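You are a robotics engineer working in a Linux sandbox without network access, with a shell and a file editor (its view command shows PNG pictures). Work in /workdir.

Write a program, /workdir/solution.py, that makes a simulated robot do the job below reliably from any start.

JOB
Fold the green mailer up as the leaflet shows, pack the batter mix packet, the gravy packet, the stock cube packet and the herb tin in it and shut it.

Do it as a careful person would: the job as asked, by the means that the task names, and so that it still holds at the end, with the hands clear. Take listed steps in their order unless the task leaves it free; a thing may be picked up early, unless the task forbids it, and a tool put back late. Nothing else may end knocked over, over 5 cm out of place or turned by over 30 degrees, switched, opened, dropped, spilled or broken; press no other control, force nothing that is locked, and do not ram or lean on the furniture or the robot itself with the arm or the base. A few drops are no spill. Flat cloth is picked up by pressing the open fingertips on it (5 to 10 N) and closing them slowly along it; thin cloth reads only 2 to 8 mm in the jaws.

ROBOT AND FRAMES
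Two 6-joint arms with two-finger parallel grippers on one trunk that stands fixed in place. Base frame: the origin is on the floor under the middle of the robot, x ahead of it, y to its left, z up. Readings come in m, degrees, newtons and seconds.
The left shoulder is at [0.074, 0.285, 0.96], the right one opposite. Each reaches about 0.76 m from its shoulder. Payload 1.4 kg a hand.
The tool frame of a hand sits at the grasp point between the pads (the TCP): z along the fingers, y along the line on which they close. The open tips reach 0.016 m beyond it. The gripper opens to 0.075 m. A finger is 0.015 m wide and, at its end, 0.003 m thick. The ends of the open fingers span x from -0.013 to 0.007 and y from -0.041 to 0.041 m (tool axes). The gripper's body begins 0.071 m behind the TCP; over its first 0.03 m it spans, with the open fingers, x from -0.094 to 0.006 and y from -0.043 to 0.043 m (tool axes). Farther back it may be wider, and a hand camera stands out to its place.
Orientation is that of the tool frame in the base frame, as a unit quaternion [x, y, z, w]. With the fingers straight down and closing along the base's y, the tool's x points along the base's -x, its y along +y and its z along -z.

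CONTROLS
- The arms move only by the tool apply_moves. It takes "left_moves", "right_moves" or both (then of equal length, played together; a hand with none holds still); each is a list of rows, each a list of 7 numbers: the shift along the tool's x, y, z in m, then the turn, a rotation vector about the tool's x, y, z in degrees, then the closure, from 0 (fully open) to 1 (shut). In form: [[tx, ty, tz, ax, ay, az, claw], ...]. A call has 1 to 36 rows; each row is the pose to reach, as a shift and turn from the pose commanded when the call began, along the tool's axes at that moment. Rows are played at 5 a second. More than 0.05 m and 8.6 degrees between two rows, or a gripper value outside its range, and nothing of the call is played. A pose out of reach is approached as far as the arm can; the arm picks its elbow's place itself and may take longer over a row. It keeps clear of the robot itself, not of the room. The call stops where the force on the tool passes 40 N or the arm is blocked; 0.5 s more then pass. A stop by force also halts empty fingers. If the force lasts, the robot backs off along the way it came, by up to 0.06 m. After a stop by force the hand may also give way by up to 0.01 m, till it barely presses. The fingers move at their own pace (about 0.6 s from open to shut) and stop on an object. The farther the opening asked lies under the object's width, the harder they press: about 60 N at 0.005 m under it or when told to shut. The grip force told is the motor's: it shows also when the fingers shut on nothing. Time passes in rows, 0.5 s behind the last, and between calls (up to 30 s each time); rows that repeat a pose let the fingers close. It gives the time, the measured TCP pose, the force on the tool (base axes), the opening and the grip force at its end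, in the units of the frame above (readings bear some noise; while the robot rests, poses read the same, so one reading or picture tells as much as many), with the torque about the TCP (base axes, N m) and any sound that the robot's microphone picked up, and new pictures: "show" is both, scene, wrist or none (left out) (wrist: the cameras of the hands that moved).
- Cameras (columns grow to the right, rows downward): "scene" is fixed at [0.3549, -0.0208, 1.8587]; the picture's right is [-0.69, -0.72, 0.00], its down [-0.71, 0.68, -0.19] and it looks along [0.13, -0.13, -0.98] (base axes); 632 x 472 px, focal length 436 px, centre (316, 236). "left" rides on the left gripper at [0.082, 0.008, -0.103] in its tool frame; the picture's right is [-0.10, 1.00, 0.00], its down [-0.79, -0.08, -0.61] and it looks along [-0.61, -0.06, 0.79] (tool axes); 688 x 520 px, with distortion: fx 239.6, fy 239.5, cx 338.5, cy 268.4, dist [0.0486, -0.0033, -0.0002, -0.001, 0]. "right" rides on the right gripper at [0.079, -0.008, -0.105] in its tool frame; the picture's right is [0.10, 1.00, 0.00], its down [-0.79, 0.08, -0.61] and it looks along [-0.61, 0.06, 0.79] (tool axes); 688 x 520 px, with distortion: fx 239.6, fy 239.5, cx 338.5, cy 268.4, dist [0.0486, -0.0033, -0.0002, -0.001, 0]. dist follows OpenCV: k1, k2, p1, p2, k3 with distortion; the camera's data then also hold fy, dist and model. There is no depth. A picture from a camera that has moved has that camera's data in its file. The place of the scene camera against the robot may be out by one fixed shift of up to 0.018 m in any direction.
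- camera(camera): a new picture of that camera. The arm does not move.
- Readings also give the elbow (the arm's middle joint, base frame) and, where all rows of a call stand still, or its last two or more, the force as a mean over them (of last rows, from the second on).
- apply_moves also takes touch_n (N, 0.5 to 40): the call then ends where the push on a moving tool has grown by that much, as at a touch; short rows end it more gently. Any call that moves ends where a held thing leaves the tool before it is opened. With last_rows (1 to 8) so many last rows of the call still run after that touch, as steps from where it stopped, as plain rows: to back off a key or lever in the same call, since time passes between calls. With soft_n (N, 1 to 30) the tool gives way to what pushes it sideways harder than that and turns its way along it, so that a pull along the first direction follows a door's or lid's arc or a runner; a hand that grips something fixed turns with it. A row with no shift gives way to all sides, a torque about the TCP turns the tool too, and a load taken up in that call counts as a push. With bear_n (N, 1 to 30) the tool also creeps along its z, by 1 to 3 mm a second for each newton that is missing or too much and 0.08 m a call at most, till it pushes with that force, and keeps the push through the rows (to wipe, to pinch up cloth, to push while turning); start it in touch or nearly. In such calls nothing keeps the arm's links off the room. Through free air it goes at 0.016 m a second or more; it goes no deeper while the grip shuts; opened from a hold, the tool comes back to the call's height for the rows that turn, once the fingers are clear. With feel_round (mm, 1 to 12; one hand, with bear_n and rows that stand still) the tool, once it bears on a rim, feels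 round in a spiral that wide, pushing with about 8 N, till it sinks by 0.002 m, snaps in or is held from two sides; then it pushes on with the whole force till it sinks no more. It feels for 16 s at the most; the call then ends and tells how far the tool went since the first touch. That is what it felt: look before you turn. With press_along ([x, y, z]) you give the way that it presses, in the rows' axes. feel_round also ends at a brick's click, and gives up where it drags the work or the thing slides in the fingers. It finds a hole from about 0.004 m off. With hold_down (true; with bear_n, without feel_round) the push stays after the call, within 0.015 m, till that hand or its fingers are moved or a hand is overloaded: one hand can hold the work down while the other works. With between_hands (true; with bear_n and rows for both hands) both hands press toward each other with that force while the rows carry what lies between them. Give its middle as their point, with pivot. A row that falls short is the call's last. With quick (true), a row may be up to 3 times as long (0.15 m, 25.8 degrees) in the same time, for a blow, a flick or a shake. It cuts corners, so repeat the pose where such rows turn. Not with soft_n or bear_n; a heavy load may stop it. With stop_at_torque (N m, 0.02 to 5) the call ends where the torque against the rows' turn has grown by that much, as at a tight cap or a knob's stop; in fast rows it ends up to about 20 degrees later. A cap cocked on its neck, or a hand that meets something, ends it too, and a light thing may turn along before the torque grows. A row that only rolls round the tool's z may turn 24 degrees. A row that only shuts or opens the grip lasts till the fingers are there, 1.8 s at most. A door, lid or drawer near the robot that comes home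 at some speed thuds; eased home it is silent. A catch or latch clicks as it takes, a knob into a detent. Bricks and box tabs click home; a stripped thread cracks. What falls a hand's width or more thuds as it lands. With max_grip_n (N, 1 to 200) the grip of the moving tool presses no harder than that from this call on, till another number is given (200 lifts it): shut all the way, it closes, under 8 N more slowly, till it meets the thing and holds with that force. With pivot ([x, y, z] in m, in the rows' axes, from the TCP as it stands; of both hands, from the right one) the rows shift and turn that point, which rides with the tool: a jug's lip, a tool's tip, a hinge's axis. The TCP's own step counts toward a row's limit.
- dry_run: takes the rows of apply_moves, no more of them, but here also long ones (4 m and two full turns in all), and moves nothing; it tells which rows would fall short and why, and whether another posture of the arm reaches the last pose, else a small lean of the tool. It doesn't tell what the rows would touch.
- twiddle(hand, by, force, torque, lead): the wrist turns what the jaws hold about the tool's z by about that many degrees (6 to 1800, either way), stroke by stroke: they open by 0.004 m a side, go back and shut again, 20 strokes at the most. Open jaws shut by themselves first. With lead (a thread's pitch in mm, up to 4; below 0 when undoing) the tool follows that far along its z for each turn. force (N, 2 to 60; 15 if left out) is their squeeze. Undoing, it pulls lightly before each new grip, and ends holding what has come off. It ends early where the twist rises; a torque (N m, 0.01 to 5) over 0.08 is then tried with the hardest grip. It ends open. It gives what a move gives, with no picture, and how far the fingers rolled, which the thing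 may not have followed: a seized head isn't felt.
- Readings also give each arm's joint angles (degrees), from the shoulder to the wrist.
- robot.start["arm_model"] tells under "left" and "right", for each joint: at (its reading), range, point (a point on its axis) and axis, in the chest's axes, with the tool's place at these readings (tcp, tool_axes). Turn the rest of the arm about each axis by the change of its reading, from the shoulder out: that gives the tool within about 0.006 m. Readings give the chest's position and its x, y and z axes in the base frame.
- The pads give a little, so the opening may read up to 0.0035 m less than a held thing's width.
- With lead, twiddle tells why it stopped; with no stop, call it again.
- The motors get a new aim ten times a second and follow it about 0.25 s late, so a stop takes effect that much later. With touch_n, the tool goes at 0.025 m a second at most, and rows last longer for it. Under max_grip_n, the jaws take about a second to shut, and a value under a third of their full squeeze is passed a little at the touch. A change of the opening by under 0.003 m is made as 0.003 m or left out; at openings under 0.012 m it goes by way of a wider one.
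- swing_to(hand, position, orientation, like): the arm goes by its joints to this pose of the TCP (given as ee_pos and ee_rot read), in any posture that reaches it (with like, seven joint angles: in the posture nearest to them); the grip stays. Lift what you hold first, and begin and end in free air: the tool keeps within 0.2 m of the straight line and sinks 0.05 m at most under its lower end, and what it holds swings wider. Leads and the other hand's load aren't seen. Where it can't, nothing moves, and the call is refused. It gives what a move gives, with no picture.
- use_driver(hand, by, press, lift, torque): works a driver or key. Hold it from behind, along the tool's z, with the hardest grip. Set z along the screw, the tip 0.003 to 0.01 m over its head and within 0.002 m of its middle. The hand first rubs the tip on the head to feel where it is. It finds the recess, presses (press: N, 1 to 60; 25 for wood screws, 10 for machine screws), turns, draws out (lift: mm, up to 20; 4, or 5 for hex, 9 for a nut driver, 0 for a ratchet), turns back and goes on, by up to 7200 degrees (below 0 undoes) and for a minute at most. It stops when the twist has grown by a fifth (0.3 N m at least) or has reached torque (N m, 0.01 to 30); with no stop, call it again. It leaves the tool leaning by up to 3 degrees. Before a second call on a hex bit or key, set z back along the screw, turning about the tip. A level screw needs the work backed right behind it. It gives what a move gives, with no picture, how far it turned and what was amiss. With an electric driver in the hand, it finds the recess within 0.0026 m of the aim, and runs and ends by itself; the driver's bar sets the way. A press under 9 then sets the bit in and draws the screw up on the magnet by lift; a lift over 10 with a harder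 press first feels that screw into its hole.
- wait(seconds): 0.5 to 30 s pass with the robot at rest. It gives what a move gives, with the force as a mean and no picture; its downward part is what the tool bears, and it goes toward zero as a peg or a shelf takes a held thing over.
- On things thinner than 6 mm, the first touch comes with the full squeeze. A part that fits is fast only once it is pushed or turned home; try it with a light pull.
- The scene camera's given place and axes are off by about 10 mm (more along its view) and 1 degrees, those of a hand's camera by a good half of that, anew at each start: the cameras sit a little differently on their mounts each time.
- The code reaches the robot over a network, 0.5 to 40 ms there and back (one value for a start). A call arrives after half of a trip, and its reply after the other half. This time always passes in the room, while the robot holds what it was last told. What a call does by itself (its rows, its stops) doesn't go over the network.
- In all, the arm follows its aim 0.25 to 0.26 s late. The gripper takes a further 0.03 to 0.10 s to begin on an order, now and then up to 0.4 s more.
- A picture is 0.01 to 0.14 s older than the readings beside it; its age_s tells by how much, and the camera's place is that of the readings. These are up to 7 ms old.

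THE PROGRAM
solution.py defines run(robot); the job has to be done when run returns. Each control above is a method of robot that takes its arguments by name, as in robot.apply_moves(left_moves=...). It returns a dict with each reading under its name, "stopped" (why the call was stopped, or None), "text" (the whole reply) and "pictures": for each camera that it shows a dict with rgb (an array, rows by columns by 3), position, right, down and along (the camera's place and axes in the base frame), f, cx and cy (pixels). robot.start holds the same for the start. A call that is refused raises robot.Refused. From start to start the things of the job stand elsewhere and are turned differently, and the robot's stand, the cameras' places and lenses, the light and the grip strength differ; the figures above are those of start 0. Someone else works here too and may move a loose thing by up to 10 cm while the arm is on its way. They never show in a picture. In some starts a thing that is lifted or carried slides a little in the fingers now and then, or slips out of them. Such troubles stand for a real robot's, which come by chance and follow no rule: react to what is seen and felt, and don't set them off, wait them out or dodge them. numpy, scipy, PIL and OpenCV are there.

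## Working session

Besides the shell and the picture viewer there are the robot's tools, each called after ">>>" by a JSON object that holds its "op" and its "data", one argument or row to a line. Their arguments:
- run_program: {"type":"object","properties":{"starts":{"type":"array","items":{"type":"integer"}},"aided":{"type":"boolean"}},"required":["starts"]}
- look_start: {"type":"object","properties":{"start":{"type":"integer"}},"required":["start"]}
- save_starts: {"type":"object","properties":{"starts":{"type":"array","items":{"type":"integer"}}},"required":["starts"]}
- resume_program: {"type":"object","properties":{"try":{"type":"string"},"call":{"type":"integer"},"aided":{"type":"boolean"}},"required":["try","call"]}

Start 0 reads:
clock: 0.0
left_ee_pos: [0.2718, 0.0322, 0.9521]
left_ee_rot: [0.007, 1.0, 0.0, 0.006]
left_contact_force: [-0.1, -0.6, -0.6]
left_ft_torque: [-0.01, -0.01, 0.01]
left_finger_gap: 0.0751
left_gripper_force: 0.1
left_joint angles: [46.6, 21.4, 0.0, 85.2, 72.8, 90.5, 45.8]
left_elbow: [0.1399, 0.215, 1.206]
right_ee_pos: [0.2124, -0.5137, 0.9947]
right_ee_rot: [0.006, 1.0, -0.002, -0.002]
right_contact_force: [0.6, -0.8, 0.9]
right_ft_torque: [-0.02, 0.02, 0.0]
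right_finger_gap: 0.0751
right_gripper_force: 0.0
right_joint angles: [-47.3, 4.1, 0.0, 97.1, 78.9, 90.3, -46.6]
right_elbow: [0.0859, -0.3278, 1.223]
chest position: [0.0001, -0.0001, 0.9601]
chest axes: [[1.0, 0.0, 0.0], [0.0, 1.0, 0.0], [0.0, 0.0, 1.0]]
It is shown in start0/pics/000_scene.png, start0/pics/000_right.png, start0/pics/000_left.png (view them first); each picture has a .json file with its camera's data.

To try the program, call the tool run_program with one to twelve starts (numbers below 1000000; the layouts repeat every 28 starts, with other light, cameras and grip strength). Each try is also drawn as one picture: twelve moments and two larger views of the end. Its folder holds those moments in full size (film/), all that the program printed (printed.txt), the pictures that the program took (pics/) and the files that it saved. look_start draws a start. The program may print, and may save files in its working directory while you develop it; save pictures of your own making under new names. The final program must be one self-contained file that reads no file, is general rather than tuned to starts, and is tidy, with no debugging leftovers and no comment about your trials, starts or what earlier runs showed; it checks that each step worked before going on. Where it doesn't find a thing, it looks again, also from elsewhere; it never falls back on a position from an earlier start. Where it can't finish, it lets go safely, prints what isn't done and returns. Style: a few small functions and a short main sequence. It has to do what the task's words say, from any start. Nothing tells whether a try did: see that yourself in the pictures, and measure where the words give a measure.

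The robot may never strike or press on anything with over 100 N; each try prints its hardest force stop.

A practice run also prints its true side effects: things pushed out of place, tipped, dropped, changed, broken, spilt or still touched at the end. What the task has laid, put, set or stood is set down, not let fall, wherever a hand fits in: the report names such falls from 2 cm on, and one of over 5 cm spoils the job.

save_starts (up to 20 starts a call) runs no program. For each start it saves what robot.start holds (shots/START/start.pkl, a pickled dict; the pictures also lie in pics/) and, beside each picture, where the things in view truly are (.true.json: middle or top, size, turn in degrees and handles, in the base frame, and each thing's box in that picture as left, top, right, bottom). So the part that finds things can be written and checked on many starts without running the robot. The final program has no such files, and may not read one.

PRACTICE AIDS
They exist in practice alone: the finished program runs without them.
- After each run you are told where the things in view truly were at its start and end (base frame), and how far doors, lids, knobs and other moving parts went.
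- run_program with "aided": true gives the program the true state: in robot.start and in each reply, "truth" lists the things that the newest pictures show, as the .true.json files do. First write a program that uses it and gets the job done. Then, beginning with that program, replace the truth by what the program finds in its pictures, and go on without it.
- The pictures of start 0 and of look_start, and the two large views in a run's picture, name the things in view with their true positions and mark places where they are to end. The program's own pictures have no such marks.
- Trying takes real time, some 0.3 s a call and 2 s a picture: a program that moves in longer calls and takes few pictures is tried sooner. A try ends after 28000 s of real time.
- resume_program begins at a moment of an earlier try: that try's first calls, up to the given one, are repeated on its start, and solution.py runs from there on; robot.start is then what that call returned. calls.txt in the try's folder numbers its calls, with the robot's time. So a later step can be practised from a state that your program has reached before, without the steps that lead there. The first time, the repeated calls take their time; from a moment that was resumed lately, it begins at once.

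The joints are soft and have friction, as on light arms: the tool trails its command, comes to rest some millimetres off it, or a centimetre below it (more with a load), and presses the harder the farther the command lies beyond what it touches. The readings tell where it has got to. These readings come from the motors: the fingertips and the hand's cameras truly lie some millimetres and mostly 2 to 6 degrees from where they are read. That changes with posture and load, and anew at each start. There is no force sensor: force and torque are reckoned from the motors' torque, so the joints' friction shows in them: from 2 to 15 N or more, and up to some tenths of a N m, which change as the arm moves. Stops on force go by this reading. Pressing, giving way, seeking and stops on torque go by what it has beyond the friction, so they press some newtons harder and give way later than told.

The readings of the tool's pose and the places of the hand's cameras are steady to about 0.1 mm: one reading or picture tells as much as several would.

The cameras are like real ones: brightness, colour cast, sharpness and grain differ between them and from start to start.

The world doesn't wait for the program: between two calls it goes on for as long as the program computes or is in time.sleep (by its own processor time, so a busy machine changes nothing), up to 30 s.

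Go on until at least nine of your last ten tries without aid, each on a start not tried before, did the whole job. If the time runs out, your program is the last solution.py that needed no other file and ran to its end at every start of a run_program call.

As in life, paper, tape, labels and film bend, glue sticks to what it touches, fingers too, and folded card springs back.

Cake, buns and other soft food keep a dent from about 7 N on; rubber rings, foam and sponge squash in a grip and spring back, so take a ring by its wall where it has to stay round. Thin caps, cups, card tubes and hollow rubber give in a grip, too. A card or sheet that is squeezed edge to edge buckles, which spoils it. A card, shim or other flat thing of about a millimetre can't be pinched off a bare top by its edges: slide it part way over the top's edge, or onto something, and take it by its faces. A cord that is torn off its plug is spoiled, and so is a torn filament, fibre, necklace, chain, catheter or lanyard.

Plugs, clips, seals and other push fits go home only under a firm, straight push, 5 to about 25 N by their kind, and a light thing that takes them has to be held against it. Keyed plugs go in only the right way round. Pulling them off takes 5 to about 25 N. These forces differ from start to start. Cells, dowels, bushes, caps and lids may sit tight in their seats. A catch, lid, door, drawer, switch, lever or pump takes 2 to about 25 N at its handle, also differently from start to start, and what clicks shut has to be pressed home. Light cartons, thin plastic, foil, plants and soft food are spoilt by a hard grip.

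```bash
cd /workdir; ls -laR . | head -50; cat start0/pics/*.json; nproc; free -g; python3 -c "import cv2, scipy, numpy; print(cv2.__version__, scipy.__version__, numpy.__version__)"
```

```text
.:
total 16
drwxr-xr-x  4 agent agent 4096 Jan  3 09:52 .
drwxr-xr-x 22 root  root  4096 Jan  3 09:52 ..
drwxr-xr-x  2 agent agent 4096 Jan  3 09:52 pics
drwxr-xr-x  3 agent agent 4096 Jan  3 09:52 start0

./pics:
total 8
drwxr-xr-x 2 agent agent 4096 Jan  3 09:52 .
drwxr-xr-x 4 agent agent 4096 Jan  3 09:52 ..

./start0:
total 12
drwxr-xr-x 3 agent agent 4096 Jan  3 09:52 .
drwxr-xr-x 4 agent agent 4096 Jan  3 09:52 ..
drwxr-xr-x 2 agent agent 4096 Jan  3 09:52 pics

./start0/pics:
total 1384
drwxr-xr-x 2 agent agent   4096 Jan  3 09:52 .
drwxr-xr-x 3 agent agent   4096 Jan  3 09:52 ..
-rw-r--r-- 1 agent agent    277 Jan  1  1970 000_left.json
-rw-r--r-- 1 agent agent 486943 Jan  1  1970 000_left.png
-rw-r--r-- 1 agent agent    278 Jan  1  1970 000_right.json
-rw-r--r-- 1 agent agent 435770 Jan  1  1970 000_right.png
-rw-r--r-- 1 agent agent    195 Jan  1  1970 000_scene.json
-rw-r--r-- 1 agent agent 470519 Jan  1  1970 000_scene.png
{"position": [0.1893, 0.042, 1.0544], "right": [0.1122, 0.9937, 0.0024], "down": [0.7785, -0.0894, 0.6212], "along": [0.6175, -0.0679, -0.7836], "f": 239.6, "cx": 338.5, "cy": 268.4, "fy": 239.5, "dist": [0.0486, -0.0033, -0.0002, -0.001, 0], "model": "radial", "age_s": 0.022}{"position": [0.1325, -0.521, 1.0999], "right": [-0.0839, 0.9965, -0.0009], "down": [0.7913, 0.0672, 0.6077], "along": [0.6056, 0.0503, -0.7941], "f": 239.6, "cx": 338.5, "cy": 268.4, "fy": 239.5, "dist": [0.0486, -0.0033, -0.0002, -0.001, 0], "model": "radial", "age_s": 0.039}{"position": [0.3549, -0.0208, 1.8587], "right": [-0.694, -0.72, 0.0], "down": [-0.7074, 0.6819, -0.1861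], "along": [0.134, -0.1292, -0.9825], "f": 435.8, "cx": 316.0, "cy": 236.0, "age_s": 0.04}2
               total        used        free      shared  buff/cache   available
Mem:               3           0           3           0           0           3
Swap:              0           0           0
4.12.0 1.16.1 2.3.5
```

View /workdir/start0/pics/000_scene.png

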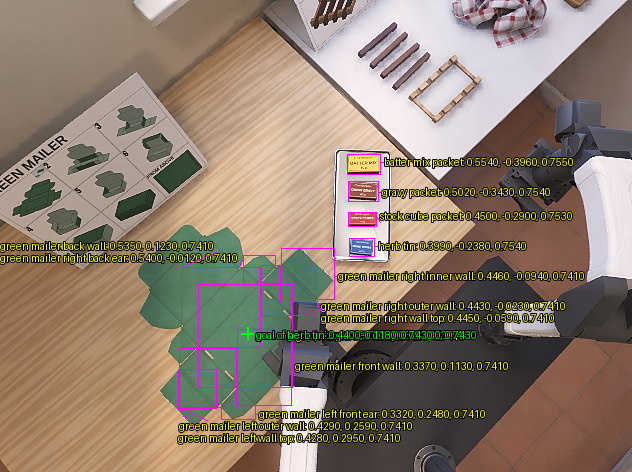

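View /workdir/start0/pics/000_left.png

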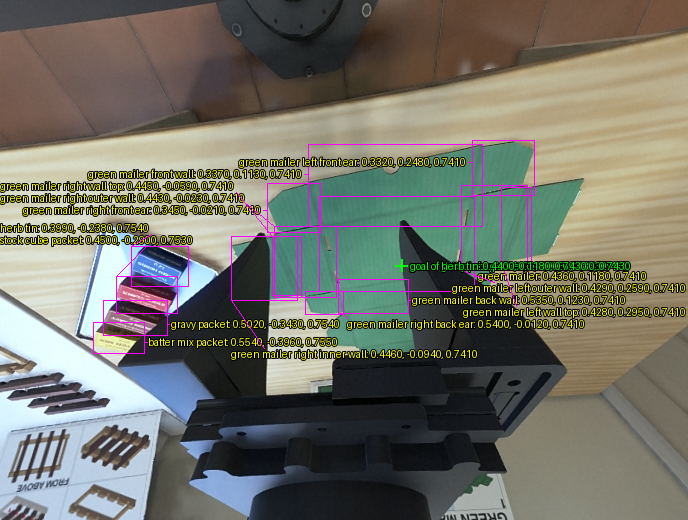

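View /workdir/start0/pics/000_right.png

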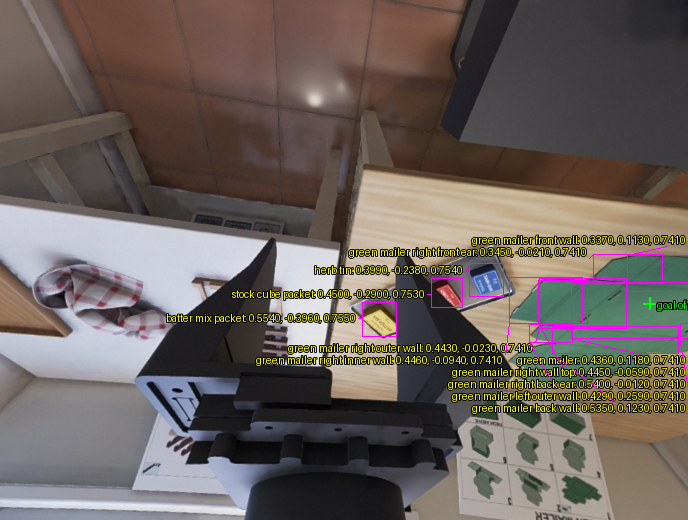

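>>> {"op": "save_starts", "data": {
  "starts": [0,1,2,3,4,5,6,7,8,9,10,11,12,13,14,15,16,17,18,19]
}}

```text
shots/0: start.pkl, pics/000_scene.true.json, pics/000_right.true.json, pics/000_left.true.json
shots/1: start.pkl, pics/000_scene.true.json, pics/000_right.true.json, pics/000_left.true.json
shots/2: start.pkl, pics/000_scene.true.json, pics/000_right.true.json, pics/000_left.true.json
shots/3: start.pkl, pics/000_scene.true.json, pics/000_right.true.json, pics/000_left.true.json
shots/4: start.pkl, pics/000_scene.true.json, pics/000_right.true.json, pics/000_left.true.json
shots/5: start.pkl, pics/000_scene.true.json, pics/000_right.true.json, pics/000_left.true.json
shots/6: start.pkl, pics/000_scene.true.json, pics/000_right.true.json, pics/000_left.true.json
shots/7: start.pkl, pics/000_scene.true.json, pics/000_right.true.json, pics/000_left.true.json
shots/8: start.pkl, pics/000_scene.true.json, pics/000_right.true.json, pics/000_left.true.json
shots/9: start.pkl, pics/000_scene.true.json, pics/000_right.true.json, pics/000_left.true.json
shots/10: start.pkl, pics/000_scene.true.json, pics/000_right.true.json, pics/000_left.true.json
shots/11: start.pkl, pics/000_scene.true.json, pics/000_right.true.json, pics/000_left.true.json
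shots/12: start.pkl, pics/000_scene.true.json, pics/000_right.true.json, pics/000_left.true.json
shots/13: start.pkl, pics/000_scene.true.json, pics/000_right.true.json, pics/000_left.true.json
shots/14: start.pkl, pics/000_scene.true.json, pics/000_right.true.json, pics/000_left.true.json
shots/15: start.pkl, pics/000_scene.true.json, pics/000_right.true.json, pics/000_left.true.json
shots/16: start.pkl, pics/000_scene.true.json, pics/000_right.true.json, pics/000_left.true.json
shots/17: start.pkl, pics/000_scene.true.json, pics/000_right.true.json, pics/000_left.true.json
shots/18: start.pkl, pics/000_scene.true.json, pics/000_right.true.json, pics/000_left.true.json
shots/19: start.pkl, pics/000_scene.true.json, pics/000_right.true.json, pics/000_left.true.json
```

>>> {"op": "save_starts", "data": {
  "starts": [20,21,22,23,24,25,26,27]
}}

```text
shots/20: start.pkl, pics/000_scene.true.json, pics/000_right.true.json, pics/000_left.true.json
shots/21: start.pkl, pics/000_scene.true.json, pics/000_right.true.json, pics/000_left.true.json
shots/22: start.pkl, pics/000_scene.true.json, pics/000_right.true.json, pics/000_left.true.json
shots/23: start.pkl, pics/000_scene.true.json, pics/000_right.true.json, pics/000_left.true.json
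shots/24: start.pkl, pics/000_scene.true.json, pics/000_right.true.json, pics/000_left.true.json
shots/25: start.pkl, pics/000_scene.true.json, pics/000_right.true.json, pics/000_left.true.json
shots/26: start.pkl, pics/000_scene.true.json, pics/000_right.true.json, pics/000_left.true.json
shots/27: start.pkl, pics/000_scene.true.json, pics/000_right.true.json, pics/000_left.true.json
```

```bash
cd /workdir; ls -R shots/0; cat shots/0/pics/000_scene.true.json; echo; python3 -c "
import pickle
s=pickle.load(open('shots/0/start.pkl','rb'))
for k,v in s.items():
    if k=='pictures':
        for c,p in v.items(): print(c,{a:(b if a!='rgb' else b.shape) for a,b in p.items()})
    else: print(k,':',v)
"; pip list 2>/dev/null
```

```text
shots/0:
pics
start.pkl

shots/0/pics:
000_left.json
000_left.png
000_left.true.json
000_right.json
000_right.png
000_right.true.json
000_scene.json
000_scene.png
000_scene.true.json
{"time_s": 0.0, "things": [{"name": "green mailer", "centre": [0.436, 0.118, 0.741], "size": [0.216, 0.133, 0.003], "yaw": -87.0, "tilt": 0, "foot_top_z": [0.74, 0.743], "box": [198, 284, 292, 387]}, {"name": "batter mix packet", "centre": [0.554, -0.396, 0.755], "size": [0.085, 0.048, 0.022], "yaw": -133.0, "tilt": 0, "foot_top_z": [0.744, 0.766], "box": [347, 154, 380, 174]}, {"name": "green mailer inside", "top": [0.44, 0.118, 0.743], "size": [0.172, 0.106], "yaw": -87.0}, {"name": "gravy packet", "centre": [0.502, -0.343, 0.754], "size": [0.075, 0.042, 0.021], "yaw": -138.0, "tilt": 0, "foot_top_z": [0.744, 0.765], "box": [348, 181, 378, 201]}, {"name": "stock cube packet", "centre": [0.45, -0.29, 0.753], "size": [0.07, 0.034, 0.019], "yaw": -134.0, "tilt": 0, "foot_top_z": [0.744, 0.763], "box": [348, 212, 376, 226]}, {"name": "herb tin", "centre": [0.399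, -0.238, 0.754], "size": [0.058, 0.04, 0.02], "yaw": -139.0, "tilt": 0, "foot_top_z": [0.744, 0.764], "box": [349, 238, 374, 256]}, {"name": "green mailer right front ear", "centre": [0.345, -0.021, 0.741], "handles": [[0.35, -0.046, 0.741]], "moves": "turns", "axis": [-1.0, -0.05, 0.0], "pivot": [0.341, 0.008, 0.741], "now": -0.0, "shut_open": [90.0, 0.0]}, {"name": "green mailer front wall", "centre": [0.337, 0.113, 0.741], "moves": "turns", "axis": [-0.05, 1.0, 0.0], "pivot": [0.37, 0.115, 0.741], "now": 0.0, "shut_open": [90.0, 0.0], "box": [237, 329, 291, 405]}, {"name": "green mailer right outer wall", "centre": [0.443, -0.023, 0.741], "moves": "turns", "axis": [-1.0, -0.05, 0.0], "pivot": [0.441, 0.01, 0.741], "now": 0.0, "shut_open": [90.0, 0.0], "box": [261, 265, 317, 315]}, {"name": "green mailer right wall top", "centre": [0.445, -0.059, 0.741], "moves": "turns", "axis": [-1.0, -0.05, 0.0], "pivot": [0.444, -0.055, 0.741], "now": 0.0, "shut_open": [90.0, 0.0], "box": [280, 265, 317, 301]}, {"name": "green mailer right inner wall", "centre": [0.446, -0.094, 0.741], "handles": [[0.447, -0.118, 0.741]], "moves": "turns", "axis": [-1.0, -0.05, 0.0], "pivot": [0.445, -0.062, 0.741], "now": 0.0, "shut_open": [90.0, 0.0], "box": [281, 248, 334, 299]}, {"name": "green mailer left front ear", "centre": [0.332, 0.248, 0.741], "handles": [[0.335, 0.273, 0.741]], "moves": "turns", "axis": [1.0, 0.05, 0.0], "pivot": [0.331, 0.218, 0.741], "now": -0.0, "shut_open": [90.0, 0.0], "box": [221, 387, 255, 419]}, {"name": "green mailer right back ear", "centre": [0.54, -0.012, 0.741], "handles": [[0.537, -0.037, 0.741]], "moves": "turns", "axis": [-1.0, -0.05, 0.0], "pivot": [0.541, 0.018, 0.741], "now": 0.0, "shut_open": [90.0, 0.0], "box": [243, 255, 275, 284]}, {"name": "green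 mailer left outer wall", "centre": [0.429, 0.259, 0.741], "moves": "turns", "axis": [1.0, 0.05, 0.0], "pivot": [0.431, 0.226, 0.741], "now": 0.0, "shut_open": [90.0, 0.0], "box": [179, 348, 236, 407]}, {"name": "green mailer back wall", "centre": [0.535, 0.123, 0.741], "moves": "turns", "axis": [0.05, -1.0, 0.0], "pivot": [0.502, 0.121, 0.741], "now": -0.0, "shut_open": [90.0, 0.0], "box": [181, 267, 260, 347]}, {"name": "green mailer left wall top", "centre": [0.428, 0.295, 0.741], "moves": "turns", "axis": [1.0, 0.05, 0.0], "pivot": [0.428, 0.291, 0.741], "now": 0.0, "shut_open": [90.0, 0.0], "box": [178, 369, 216, 408]}]}
stopped : None
text : clock: 0.0
left_ee_pos: [0.2718, 0.0322, 0.9521]
left_ee_rot: [0.007, 1.0, 0.0, 0.006]
left_contact_force: [-0.1, -0.6, -0.6]
left_ft_torque: [-0.01, -0.01, 0.01]
left_finger_gap: 0.0751
left_gripper_force: 0.1
left_joint angles: [46.6, 21.4, 0.0, 85.2, 72.8, 90.5, 45.8]
left_elbow: [0.1399, 0.215, 1.206]
right_ee_pos: [0.2124, -0.5137, 0.9947]
right_ee_rot: [0.006, 1.0, -0.002, -0.002]
right_contact_force: [0.6, -0.8, 0.9]
right_ft_torque: [-0.02, 0.02, 0.0]
right_finger_gap: 0.0751
right_gripper_force: 0.0
right_joint angles: [-47.3, 4.1, 0.0, 97.1, 78.9, 90.3, -46.6]
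right_elbow: [0.0859, -0.3278, 1.223]
chest position: [0.0001, -0.0001, 0.9601]
chest axes: [[1.0, 0.0, 0.0], [0.0, 1.0, 0.0], [0.0, 0.0, 1.0]]
clock : 0.0
left_ee_pos : [0.2718, 0.0322, 0.9521]
left_ee_rot : [0.007, 1.0, 0.0, 0.006]
left_contact_force : [-0.1, -0.6, -0.6]
left_ft_torque : [-0.01, -0.01, 0.01]
left_finger_gap : 0.0751
left_gripper_force : 0.1
left_joint angles : [46.6, 21.4, 0.0, 85.2, 72.8, 90.5, 45.8]
left_elbow : [0.1399, 0.215, 1.206]
right_ee_pos : [0.2124, -0.5137, 0.9947]
right_ee_rot : [0.006, 1.0, -0.002, -0.002]
right_contact_force : [0.6, -0.8, 0.9]
right_ft_torque : [-0.02, 0.02, 0.0]
right_finger_gap : 0.0751
right_gripper_force : 0.0
right_joint angles : [-47.3, 4.1, 0.0, 97.1, 78.9, 90.3, -46.6]
right_elbow : [0.0859, -0.3278, 1.223]
chest position : [0.0001, -0.0001, 0.9601]
chest axes : [[1.0, 0.0, 0.0], [0.0, 1.0, 0.0], [0.0, 0.0, 1.0]]
scene {'position': array([ 0.3549, -0.0208,  1.8587]), 'right': array([-0.694, -0.72 ,  0.   ]), 'down': array([-0.7074,  0.6819, -0.1861]), 'along': array([ 0.134 , -0.1292, -0.9825]), 'f': 435.8, 'cx': 316.0, 'cy': 236.0, 'age_s': 0.04, 'rgb': (472, 632, 3)}
right {'position': array([ 0.1325, -0.521 ,  1.0999]), 'right': array([-8.390e-02,  9.965e-01, -9.000e-04]), 'down': array([0.7913, 0.0672, 0.6077]), 'along': array([ 0.6056,  0.0503, -0.7941]), 'f': 239.6, 'cx': 338.5, 'cy': 268.4, 'fy': 239.5, 'dist': array([ 0.0486, -0.0033, -0.0002, -0.001 ,  0.    ]), 'model': 'radial', 'age_s': 0.039, 'rgb': (520, 688, 3)}
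left {'position': array([0.1893, 0.042 , 1.0544]), 'right': array([0.1122, 0.9937, 0.0024]), 'down': array([ 0.7785, -0.0894,  0.6212]), 'along': array([ 0.6175, -0.0679, -0.7836]), 'f': 239.6, 'cx': 338.5, 'cy': 268.4, 'fy': 239.5, 'dist': array([ 0.0486, -0.0033, -0.0002, -0.001 ,  0.    ]), 'model': 'radial', 'age_s': 0.022, 'rgb': (520, 688, 3)}
arm_model : {'left': {'at': [46.63, 21.41, 0.0, 85.23, 72.82, 90.5, 45.84], 'range': [[-148.0, 173.0], [-88.0, 118.0], [0.0, 0.0], [2.0, 175.0], [-88.0, 88.0], [2.0, 178.0], [-118.0, 118.0]], 'point': [[0.06, 0.3, -0.0409], [0.0737, 0.2854, 0.0], [0.0737, 0.2854, 0.0], [0.1399, 0.2154, 0.2458], [0.3129, 0.0323, 0.2331], [0.3405, 0.003, 0.1595], [0.3138, 0.0317, 0.1238]], 'axis': [[0.0, 0.0, -1.0], [0.727, 0.6867, 0.0], [0.0, 0.0, 0.0], [0.727, 0.6867, 0.0], [0.727, 0.6867, 0.0], [0.6866, -0.7269, 0.0095], [-0.0129, 0.0009, 0.9999]], 'slides': [False, False, False, False, False, False, False], 'tcp': [0.2715, 0.0322, -0.0077], 'tool_axes': [[-0.9998, 0.0138, -0.0129], [0.0138, 0.9999, -0.0007], [0.0129, -0.0009, -0.9999]]}, 'right': {'at': [-47.34, 4.08, 0.0, 97.09, 78.86, 90.31, -46.62], 'range': [[-148.0, 173.0], [-88.0, 118.0], [0.0, 0.0], [2.0, 175.0], [-88.0, 88.0], [2.0, 178.0], [-118.0, 118.0]], 'point': [[0.06, -0.3, -0.0409], [0.0736, -0.3147, 0.0], [0.0736, -0.3147, 0.0], [0.0863, -0.3285, 0.2633], [0.257, -0.5138, 0.2747], [0.2837, -0.5429, 0.2007], [0.2568, -0.5139, 0.1654]], 'axis': [[0.0, 0.0, 1.0], [0.7354, 0.6776, 0.0], [0.0, 0.0, 0.0], [0.7354, 0.6776, 0.0], [0.7354, 0.6776, 0.0], [-0.6776, 0.7354, 0.0004], [-0.0043, -0.0034, -1.0]], 'slides': [False, False, False, False, False, False, False], 'tcp': [0.2123, -0.5138, 0.0346], 'tool_axes': [[-0.9999, 0.0127, 0.0042], [0.0127, 0.9999, -0.0034], [-0.0043, -0.0034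, -1.0]]}}
```

```bash
cd /workdir; mkdir -p view; python3 -c "
import pickle,numpy as np
from PIL import Image
for g in range(0,28,12):
    W=Image.new('RGB',(632*4,472*3))
    for i in range(12):
        if g+i>=28: break
        s=pickle.load(open(f'shots/{g+i}/start.pkl','rb'))
        W.paste(Image.fromarray(s['scene']['rgb']),(632*(i%4),472*(i//4)))
    W.save(f'view/all{g}.png')
s=pickle.load(open('shots/0/start.pkl','rb'))
Image.fromarray(s['scene']['rgb']).crop((0,60,220,250)).resize((1320,1140),Image.LANCZOS).save('view/leaf.png')
"
python3 -c "
import json
for i in range(28):
    t=json.load(open(f'shots/{i}/pics/000_scene.true.json'))['things']
    print(i)
    for x in t:
        if 'size' in x: print('   ',x['name'],x.get('centre',x.get('top')),x['size'],x['yaw'])
"
```

```text
0
    green mailer [0.436, 0.118, 0.741] [0.216, 0.133, 0.003] -87.0
    batter mix packet [0.554, -0.396, 0.755] [0.085, 0.048, 0.022] -133.0
    green mailer inside [0.44, 0.118, 0.743] [0.172, 0.106] -87.0
    gravy packet [0.502, -0.343, 0.754] [0.075, 0.042, 0.021] -138.0
    stock cube packet [0.45, -0.29, 0.753] [0.07, 0.034, 0.019] -134.0
    herb tin [0.399, -0.238, 0.754] [0.058, 0.04, 0.02] -139.0
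1
    green mailer [0.416, 0.127, 0.741] [0.216, 0.133, 0.003] -109.0
    batter mix packet [0.386, -0.205, 0.755] [0.085, 0.048, 0.022] 83.0
    green mailer inside [0.42, 0.126, 0.743] [0.172, 0.106] -109.0
    gravy packet [0.459, -0.218, 0.754] [0.075, 0.042, 0.021] 78.0
    stock cube packet [0.532, -0.231, 0.753] [0.07, 0.034, 0.019] 82.0
    herb tin [0.605, -0.245, 0.754] [0.058, 0.04, 0.02] 77.0
    pot stand frame [0.605, -0.615, 0.749] [0.18, 0.104, 0.018] -90.0
2
    green mailer [0.401, 0.178, 0.741] [0.216, 0.133, 0.003] -127.0
    batter mix packet [0.578, -0.393, 0.755] [0.085, 0.048, 0.022] -154.0
    green mailer inside [0.404, 0.176, 0.743] [0.172, 0.106] -127.0
    gravy packet [0.548, -0.325, 0.754] [0.075, 0.042, 0.021] -159.0
    stock cube packet [0.519, -0.257, 0.753] [0.07, 0.034, 0.019] -155.0
    herb tin [0.49, -0.189, 0.754] [0.058, 0.04, 0.02] -160.0
3
    green mailer [0.414, 0.246, 0.741] [0.216, 0.133, 0.003] -85.0
    batter mix packet [0.499, -0.105, 0.755] [0.085, 0.048, 0.022] -40.0
    green mailer inside [0.418, 0.246, 0.743] [0.172, 0.106] -85.0
    gravy packet [0.448, -0.158, 0.754] [0.075, 0.042, 0.021] -46.0
    stock cube packet [0.397, -0.212, 0.753] [0.07, 0.034, 0.019] -41.0
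    herb tin [0.347, -0.266, 0.754] [0.058, 0.04, 0.02] -47.0
4
    green mailer [0.298, 0.075, 0.741] [0.216, 0.133, 0.003] -42.0
    batter mix packet [0.422, -0.267, 0.755] [0.085, 0.048, 0.022] 45.0
    green mailer inside [0.3, 0.078, 0.743] [0.172, 0.106] -42.0
    gravy packet [0.471, -0.322, 0.754] [0.075, 0.042, 0.021] 40.0
    stock cube packet [0.52, -0.377, 0.753] [0.07, 0.034, 0.019] 44.0
    herb tin [0.57, -0.432, 0.754] [0.058, 0.04, 0.02] 39.0
5
    green mailer [0.449, 0.132, 0.741] [0.216, 0.133, 0.003] -125.0
    batter mix packet [0.492, -0.162, 0.755] [0.085, 0.048, 0.022] -18.0
    green mailer inside [0.453, 0.13, 0.743] [0.172, 0.106] -125.0
    gravy packet [0.465, -0.231, 0.754] [0.075, 0.042, 0.021] -23.0
    stock cube packet [0.438, -0.3, 0.753] [0.07, 0.034, 0.019] -19.0
    herb tin [0.412, -0.369, 0.754] [0.058, 0.04, 0.02] -24.0
    small steel tray [0.453, -0.263, 0.746] [0.15, 0.3, 0.012] -21.0
6
    green mailer [0.395, 0.168, 0.741] [0.216, 0.133, 0.003] -118.0
    batter mix packet [0.295, -0.181, 0.755] [0.085, 0.048, 0.022] 42.0
    green mailer inside [0.399, 0.167, 0.743] [0.172, 0.106] -118.0
    gravy packet [0.341, -0.239, 0.754] [0.075, 0.042, 0.021] 37.0
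    stock cube packet [0.388, -0.296, 0.753] [0.07, 0.034, 0.019] 41.0
    herb tin [0.434, -0.354, 0.754] [0.058, 0.04, 0.02] 36.0
    small steel tray [0.363, -0.265, 0.746] [0.15, 0.3, 0.012] 39.0
7
    green mailer [0.451, 0.272, 0.741] [0.216, 0.133, 0.003] -142.0
    batter mix packet [0.659, -0.172, 0.755] [0.085, 0.048, 0.022] -89.0
    green mailer inside [0.453, 0.269, 0.743] [0.172, 0.106] -142.0
    gravy packet [0.585, -0.17, 0.754] [0.075, 0.042, 0.021] -94.0
    stock cube packet [0.511, -0.167, 0.753] [0.07, 0.034, 0.019] -90.0
    herb tin [0.437, -0.164, 0.754] [0.058, 0.04, 0.02] -95.0
    pot stand frame [0.555, -0.565, 0.749] [0.18, 0.104, 0.018] -90.0
8
    green mailer [0.302, 0.13, 0.741] [0.216, 0.133, 0.003] -79.0
    batter mix packet [0.465, -0.249, 0.755] [0.085, 0.048, 0.022] 54.0
    green mailer inside [0.306, 0.131, 0.743] [0.172, 0.106] -79.0
    gravy packet [0.522, -0.295, 0.754] [0.075, 0.042, 0.021] 49.0
    stock cube packet [0.58, -0.342, 0.753] [0.07, 0.034, 0.019] 53.0
    herb tin [0.637, -0.388, 0.754] [0.058, 0.04, 0.02] 48.0
9
    green mailer [0.304, 0.133, 0.741] [0.216, 0.133, 0.003] -74.0
    batter mix packet [0.22, -0.234, 0.755] [0.085, 0.048, 0.022] 101.0
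    green mailer inside [0.307, 0.134, 0.743] [0.172, 0.106] -74.0
    gravy packet [0.293, -0.224, 0.754] [0.075, 0.042, 0.021] 96.0
    stock cube packet [0.366, -0.213, 0.753] [0.07, 0.034, 0.019] 100.0
    herb tin [0.44, -0.202, 0.754] [0.058, 0.04, 0.02] 95.0
    small steel tray [0.327, -0.219, 0.746] [0.15, 0.3, 0.012] 98.0
10
    green mailer [0.368, 0.188, 0.741] [0.216, 0.133, 0.003] -89.0
    batter mix packet [0.471, -0.13, 0.755] [0.085, 0.048, 0.022] 115.0
    green mailer inside [0.372, 0.188, 0.743] [0.172, 0.106] -89.0
    gravy packet [0.539, -0.101, 0.754] [0.075, 0.042, 0.021] 110.0
    stock cube packet [0.608, -0.073, 0.753] [0.07, 0.034, 0.019] 114.0
    herb tin [0.676, -0.045, 0.754] [0.058, 0.04, 0.02] 109.0
11
    green mailer [0.302, 0.125, 0.741] [0.216, 0.133, 0.003] -92.0
    batter mix packet [0.468, -0.428, 0.755] [0.085, 0.048, 0.022] -157.0
    green mailer inside [0.306, 0.125, 0.743] [0.172, 0.106] -92.0
    gravy packet [0.443, -0.359, 0.754] [0.075, 0.042, 0.021] -162.0
    stock cube packet [0.418, -0.289, 0.753] [0.07, 0.034, 0.019] -158.0
    herb tin [0.393, -0.219, 0.754] [0.058, 0.04, 0.02] -163.0
    pot stand frame [0.455, -0.715, 0.749] [0.18, 0.104, 0.018] -90.0
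12
    green mailer [0.46, 0.295, 0.741] [0.216, 0.133, 0.003] -121.0
    batter mix packet [0.398, -0.112, 0.755] [0.085, 0.048, 0.022] 111.0
    green mailer inside [0.464, 0.292, 0.743] [0.172, 0.106] -121.0
    gravy packet [0.468, -0.089, 0.754] [0.075, 0.042, 0.021] 106.0
    stock cube packet [0.539, -0.066, 0.753] [0.07, 0.034, 0.019] 110.0
    herb tin [0.609, -0.043, 0.754] [0.058, 0.04, 0.02] 105.0
13
    green mailer [0.454, 0.107, 0.741] [0.216, 0.133, 0.003] -37.0
    batter mix packet [0.509, -0.339, 0.755] [0.085, 0.048, 0.022] 94.0
    green mailer inside [0.457, 0.11, 0.743] [0.172, 0.106] -37.0
    gravy packet [0.583, -0.337, 0.754] [0.075, 0.042, 0.021] 89.0
    stock cube packet [0.657, -0.336, 0.753] [0.07, 0.034, 0.019] 93.0
    herb tin [0.731, -0.334, 0.754] [0.058, 0.04, 0.02] 88.0
14
    green mailer [0.293, 0.234, 0.741] [0.216, 0.133, 0.003] -116.0
    batter mix packet [0.46, -0.14, 0.755] [0.085, 0.048, 0.022] 11.0
    green mailer inside [0.297, 0.232, 0.743] [0.172, 0.106] -116.0
    gravy packet [0.471, -0.213, 0.754] [0.075, 0.042, 0.021] 6.0
    stock cube packet [0.481, -0.287, 0.753] [0.07, 0.034, 0.019] 10.0
    herb tin [0.491, -0.36, 0.754] [0.058, 0.04, 0.02] 5.0
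15
    green mailer [0.352, 0.235, 0.741] [0.216, 0.133, 0.003] -93.0
    batter mix packet [0.256, -0.169, 0.755] [0.085, 0.048, 0.022] 54.0
    green mailer inside [0.356, 0.235, 0.743] [0.172, 0.106] -93.0
    gravy packet [0.313, -0.216, 0.754] [0.075, 0.042, 0.021] 49.0
    stock cube packet [0.37, -0.263, 0.753] [0.07, 0.034, 0.019] 53.0
    herb tin [0.428, -0.31, 0.754] [0.058, 0.04, 0.02] 48.0
    small steel tray [0.339, -0.238, 0.746] [0.15, 0.3, 0.012] 51.0
16
    green mailer [0.331, 0.18, 0.741] [0.216, 0.133, 0.003] -143.0
    batter mix packet [0.404, -0.259, 0.755] [0.085, 0.048, 0.022] 94.0
    green mailer inside [0.333, 0.177, 0.743] [0.172, 0.106] -143.0
    gravy packet [0.478, -0.258, 0.754] [0.075, 0.042, 0.021] 89.0
    stock cube packet [0.552, -0.256, 0.753] [0.07, 0.034, 0.019] 93.0
    herb tin [0.626, -0.255, 0.754] [0.058, 0.04, 0.02] 88.0
17
    green mailer [0.301, 0.131, 0.741] [0.216, 0.133, 0.003] -76.0
    batter mix packet [0.6, -0.206, 0.755] [0.085, 0.048, 0.022] -87.0
    green mailer inside [0.304, 0.132, 0.743] [0.172, 0.106] -76.0
    gravy packet [0.526, -0.206, 0.754] [0.075, 0.042, 0.021] -92.0
    stock cube packet [0.452, -0.206, 0.753] [0.07, 0.034, 0.019] -88.0
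    herb tin [0.378, -0.206, 0.754] [0.058, 0.04, 0.02] -93.0
    pot stand frame [0.455, -0.615, 0.749] [0.18, 0.104, 0.018] -90.0
18
    green mailer [0.372, 0.208, 0.741] [0.216, 0.133, 0.003] -85.0
    batter mix packet [0.574, -0.131, 0.755] [0.085, 0.048, 0.022] -86.0
    green mailer inside [0.376, 0.209, 0.743] [0.172, 0.106] -85.0
    gravy packet [0.5, -0.132, 0.754] [0.075, 0.042, 0.021] -91.0
    stock cube packet [0.426, -0.133, 0.753] [0.07, 0.034, 0.019] -87.0
    herb tin [0.352, -0.133, 0.754] [0.058, 0.04, 0.02] -92.0
19
    green mailer [0.291, 0.134, 0.741] [0.216, 0.133, 0.003] -63.0
    batter mix packet [0.263, -0.238, 0.755] [0.085, 0.048, 0.022] 90.0
    green mailer inside [0.295, 0.136, 0.743] [0.172, 0.106] -63.0
    gravy packet [0.337, -0.242, 0.754] [0.075, 0.042, 0.021] 85.0
    stock cube packet [0.411, -0.245, 0.753] [0.07, 0.034, 0.019] 89.0
    herb tin [0.485, -0.249, 0.754] [0.058, 0.04, 0.02] 84.0
    small steel tray [0.371, -0.243, 0.746] [0.15, 0.3, 0.012] 87.0
20
    green mailer [0.34, 0.195, 0.741] [0.216, 0.133, 0.003] -93.0
    batter mix packet [0.244, -0.121, 0.755] [0.085, 0.048, 0.022] -1.0
    green mailer inside [0.344, 0.195, 0.743] [0.172, 0.106] -93.0
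    gravy packet [0.239, -0.195, 0.754] [0.075, 0.042, 0.021] -7.0
    stock cube packet [0.233, -0.269, 0.753] [0.07, 0.034, 0.019] -2.0
    herb tin [0.227, -0.343, 0.754] [0.058, 0.04, 0.02] -8.0
    small steel tray [0.236, -0.229, 0.746] [0.15, 0.3, 0.012] -5.0
21
    green mailer [0.414, 0.092, 0.741] [0.216, 0.133, 0.003] -101.0
    batter mix packet [0.533, -0.244, 0.755] [0.085, 0.048, 0.022] -33.0
    green mailer inside [0.418, 0.091, 0.743] [0.172, 0.106] -101.0
    gravy packet [0.489, -0.304, 0.754] [0.075, 0.042, 0.021] -38.0
    stock cube packet [0.445, -0.363, 0.753] [0.07, 0.034, 0.019] -34.0
    herb tin [0.401, -0.423, 0.754] [0.058, 0.04, 0.02] -39.0
    small steel tray [0.469, -0.331, 0.746] [0.15, 0.3, 0.012] -36.0
22
    green mailer [0.424, 0.2, 0.741] [0.216, 0.133, 0.003] -27.0
    batter mix packet [0.523, -0.16, 0.755] [0.085, 0.048, 0.022] 16.0
    green mailer inside [0.426, 0.203, 0.743] [0.172, 0.106] -27.0
    gravy packet [0.54, -0.232, 0.754] [0.075, 0.042, 0.021] 11.0
    stock cube packet [0.558, -0.304, 0.753] [0.07, 0.034, 0.019] 15.0
    herb tin [0.575, -0.376, 0.754] [0.058, 0.04, 0.02] 10.0
23
    green mailer [0.483, 0.165, 0.741] [0.216, 0.133, 0.003] -150.0
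    batter mix packet [0.577, -0.483, 0.755] [0.085, 0.048, 0.022] -173.0
    green mailer inside [0.485, 0.162, 0.743] [0.172, 0.106] -150.0
    gravy packet [0.572, -0.409, 0.754] [0.075, 0.042, 0.021] -179.0
    stock cube packet [0.568, -0.335, 0.753] [0.07, 0.034, 0.019] -174.0
    herb tin [0.563, -0.261, 0.754] [0.058, 0.04, 0.02] -180.0
24
    green mailer [0.407, 0.207, 0.741] [0.216, 0.133, 0.003] -109.0
    batter mix packet [0.427, -0.16, 0.755] [0.085, 0.048, 0.022] 16.0
    green mailer inside [0.411, 0.206, 0.743] [0.172, 0.106] -109.0
    gravy packet [0.443, -0.232, 0.754] [0.075, 0.042, 0.021] 11.0
    stock cube packet [0.46, -0.305, 0.753] [0.07, 0.034, 0.019] 15.0
    herb tin [0.477, -0.377, 0.754] [0.058, 0.04, 0.02] 10.0
25
    green mailer [0.461, 0.276, 0.741] [0.216, 0.133, 0.003] -84.0
    batter mix packet [0.385, -0.156, 0.755] [0.085, 0.048, 0.022] 80.0
    green mailer inside [0.465, 0.276, 0.743] [0.172, 0.106] -84.0
    gravy packet [0.457, -0.172, 0.754] [0.075, 0.042, 0.021] 75.0
    stock cube packet [0.529, -0.188, 0.753] [0.07, 0.034, 0.019] 79.0
    herb tin [0.602, -0.204, 0.754] [0.058, 0.04, 0.02] 74.0
    pot stand frame [0.555, -0.565, 0.749] [0.18, 0.104, 0.018] -90.0
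26
    green mailer [0.388, 0.104, 0.741] [0.216, 0.133, 0.003] -56.0
    batter mix packet [0.546, -0.287, 0.755] [0.085, 0.048, 0.022] -73.0
    green mailer inside [0.391, 0.106, 0.743] [0.172, 0.106] -56.0
    gravy packet [0.474, -0.305, 0.754] [0.075, 0.042, 0.021] -78.0
    stock cube packet [0.402, -0.323, 0.753] [0.07, 0.034, 0.019] -74.0
    herb tin [0.331, -0.342, 0.754] [0.058, 0.04, 0.02] -79.0
    small steel tray [0.441, -0.314, 0.746] [0.15, 0.3, 0.012] -76.0
27
    green mailer [0.372, 0.143, 0.741] [0.216, 0.133, 0.003] -79.0
    batter mix packet [0.325, -0.185, 0.755] [0.085, 0.048, 0.022] -17.0
    green mailer inside [0.376, 0.144, 0.743] [0.172, 0.106] -79.0
    gravy packet [0.299, -0.254, 0.754] [0.075, 0.042, 0.021] -22.0
    stock cube packet [0.274, -0.324, 0.753] [0.07, 0.034, 0.019] -18.0
    herb tin [0.248, -0.393, 0.754] [0.058, 0.04, 0.02] -23.0
    small steel tray [0.287, -0.286, 0.746] [0.15, 0.3, 0.012] -20.0Traceback (most recent call last):
  File "<string>", line 9, in <module>
    W.paste(Image.fromarray(s['scene']['rgb']),(632*(i%4),472*(i//4)))
                            ~^^^^^^^^^
KeyError: 'scene'
```

View /workdir/view/all0.png

```text
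The path /workdir/view/all0.png does not exist. Please provide a valid path.
```

View /workdir/view/leaf.png

```text
The path /workdir/view/leaf.png does not exist. Please provide a valid path.
```

```bash
cd /workdir; mkdir -p view; python3 -c "
import pickle,numpy as np
from PIL import Image
for g in range(0,28,12):
    W=Image.new('RGB',(632*4,472*3))
    for i in range(12):
        if g+i>=28: break
        s=pickle.load(open(f'shots/{g+i}/start.pkl','rb'))['pictures']
        W.paste(Image.fromarray(s['scene']['rgb']),(632*(i%4),472*(i//4)))
    W.save(f'view/all{g}.png')
s=pickle.load(open('shots/0/start.pkl','rb'))['pictures']
Image.fromarray(s['scene']['rgb']).crop((0,60,220,250)).resize((1320,1140),Image.LANCZOS).save('view/leaf.png')
"

```

```text
(no output)
```

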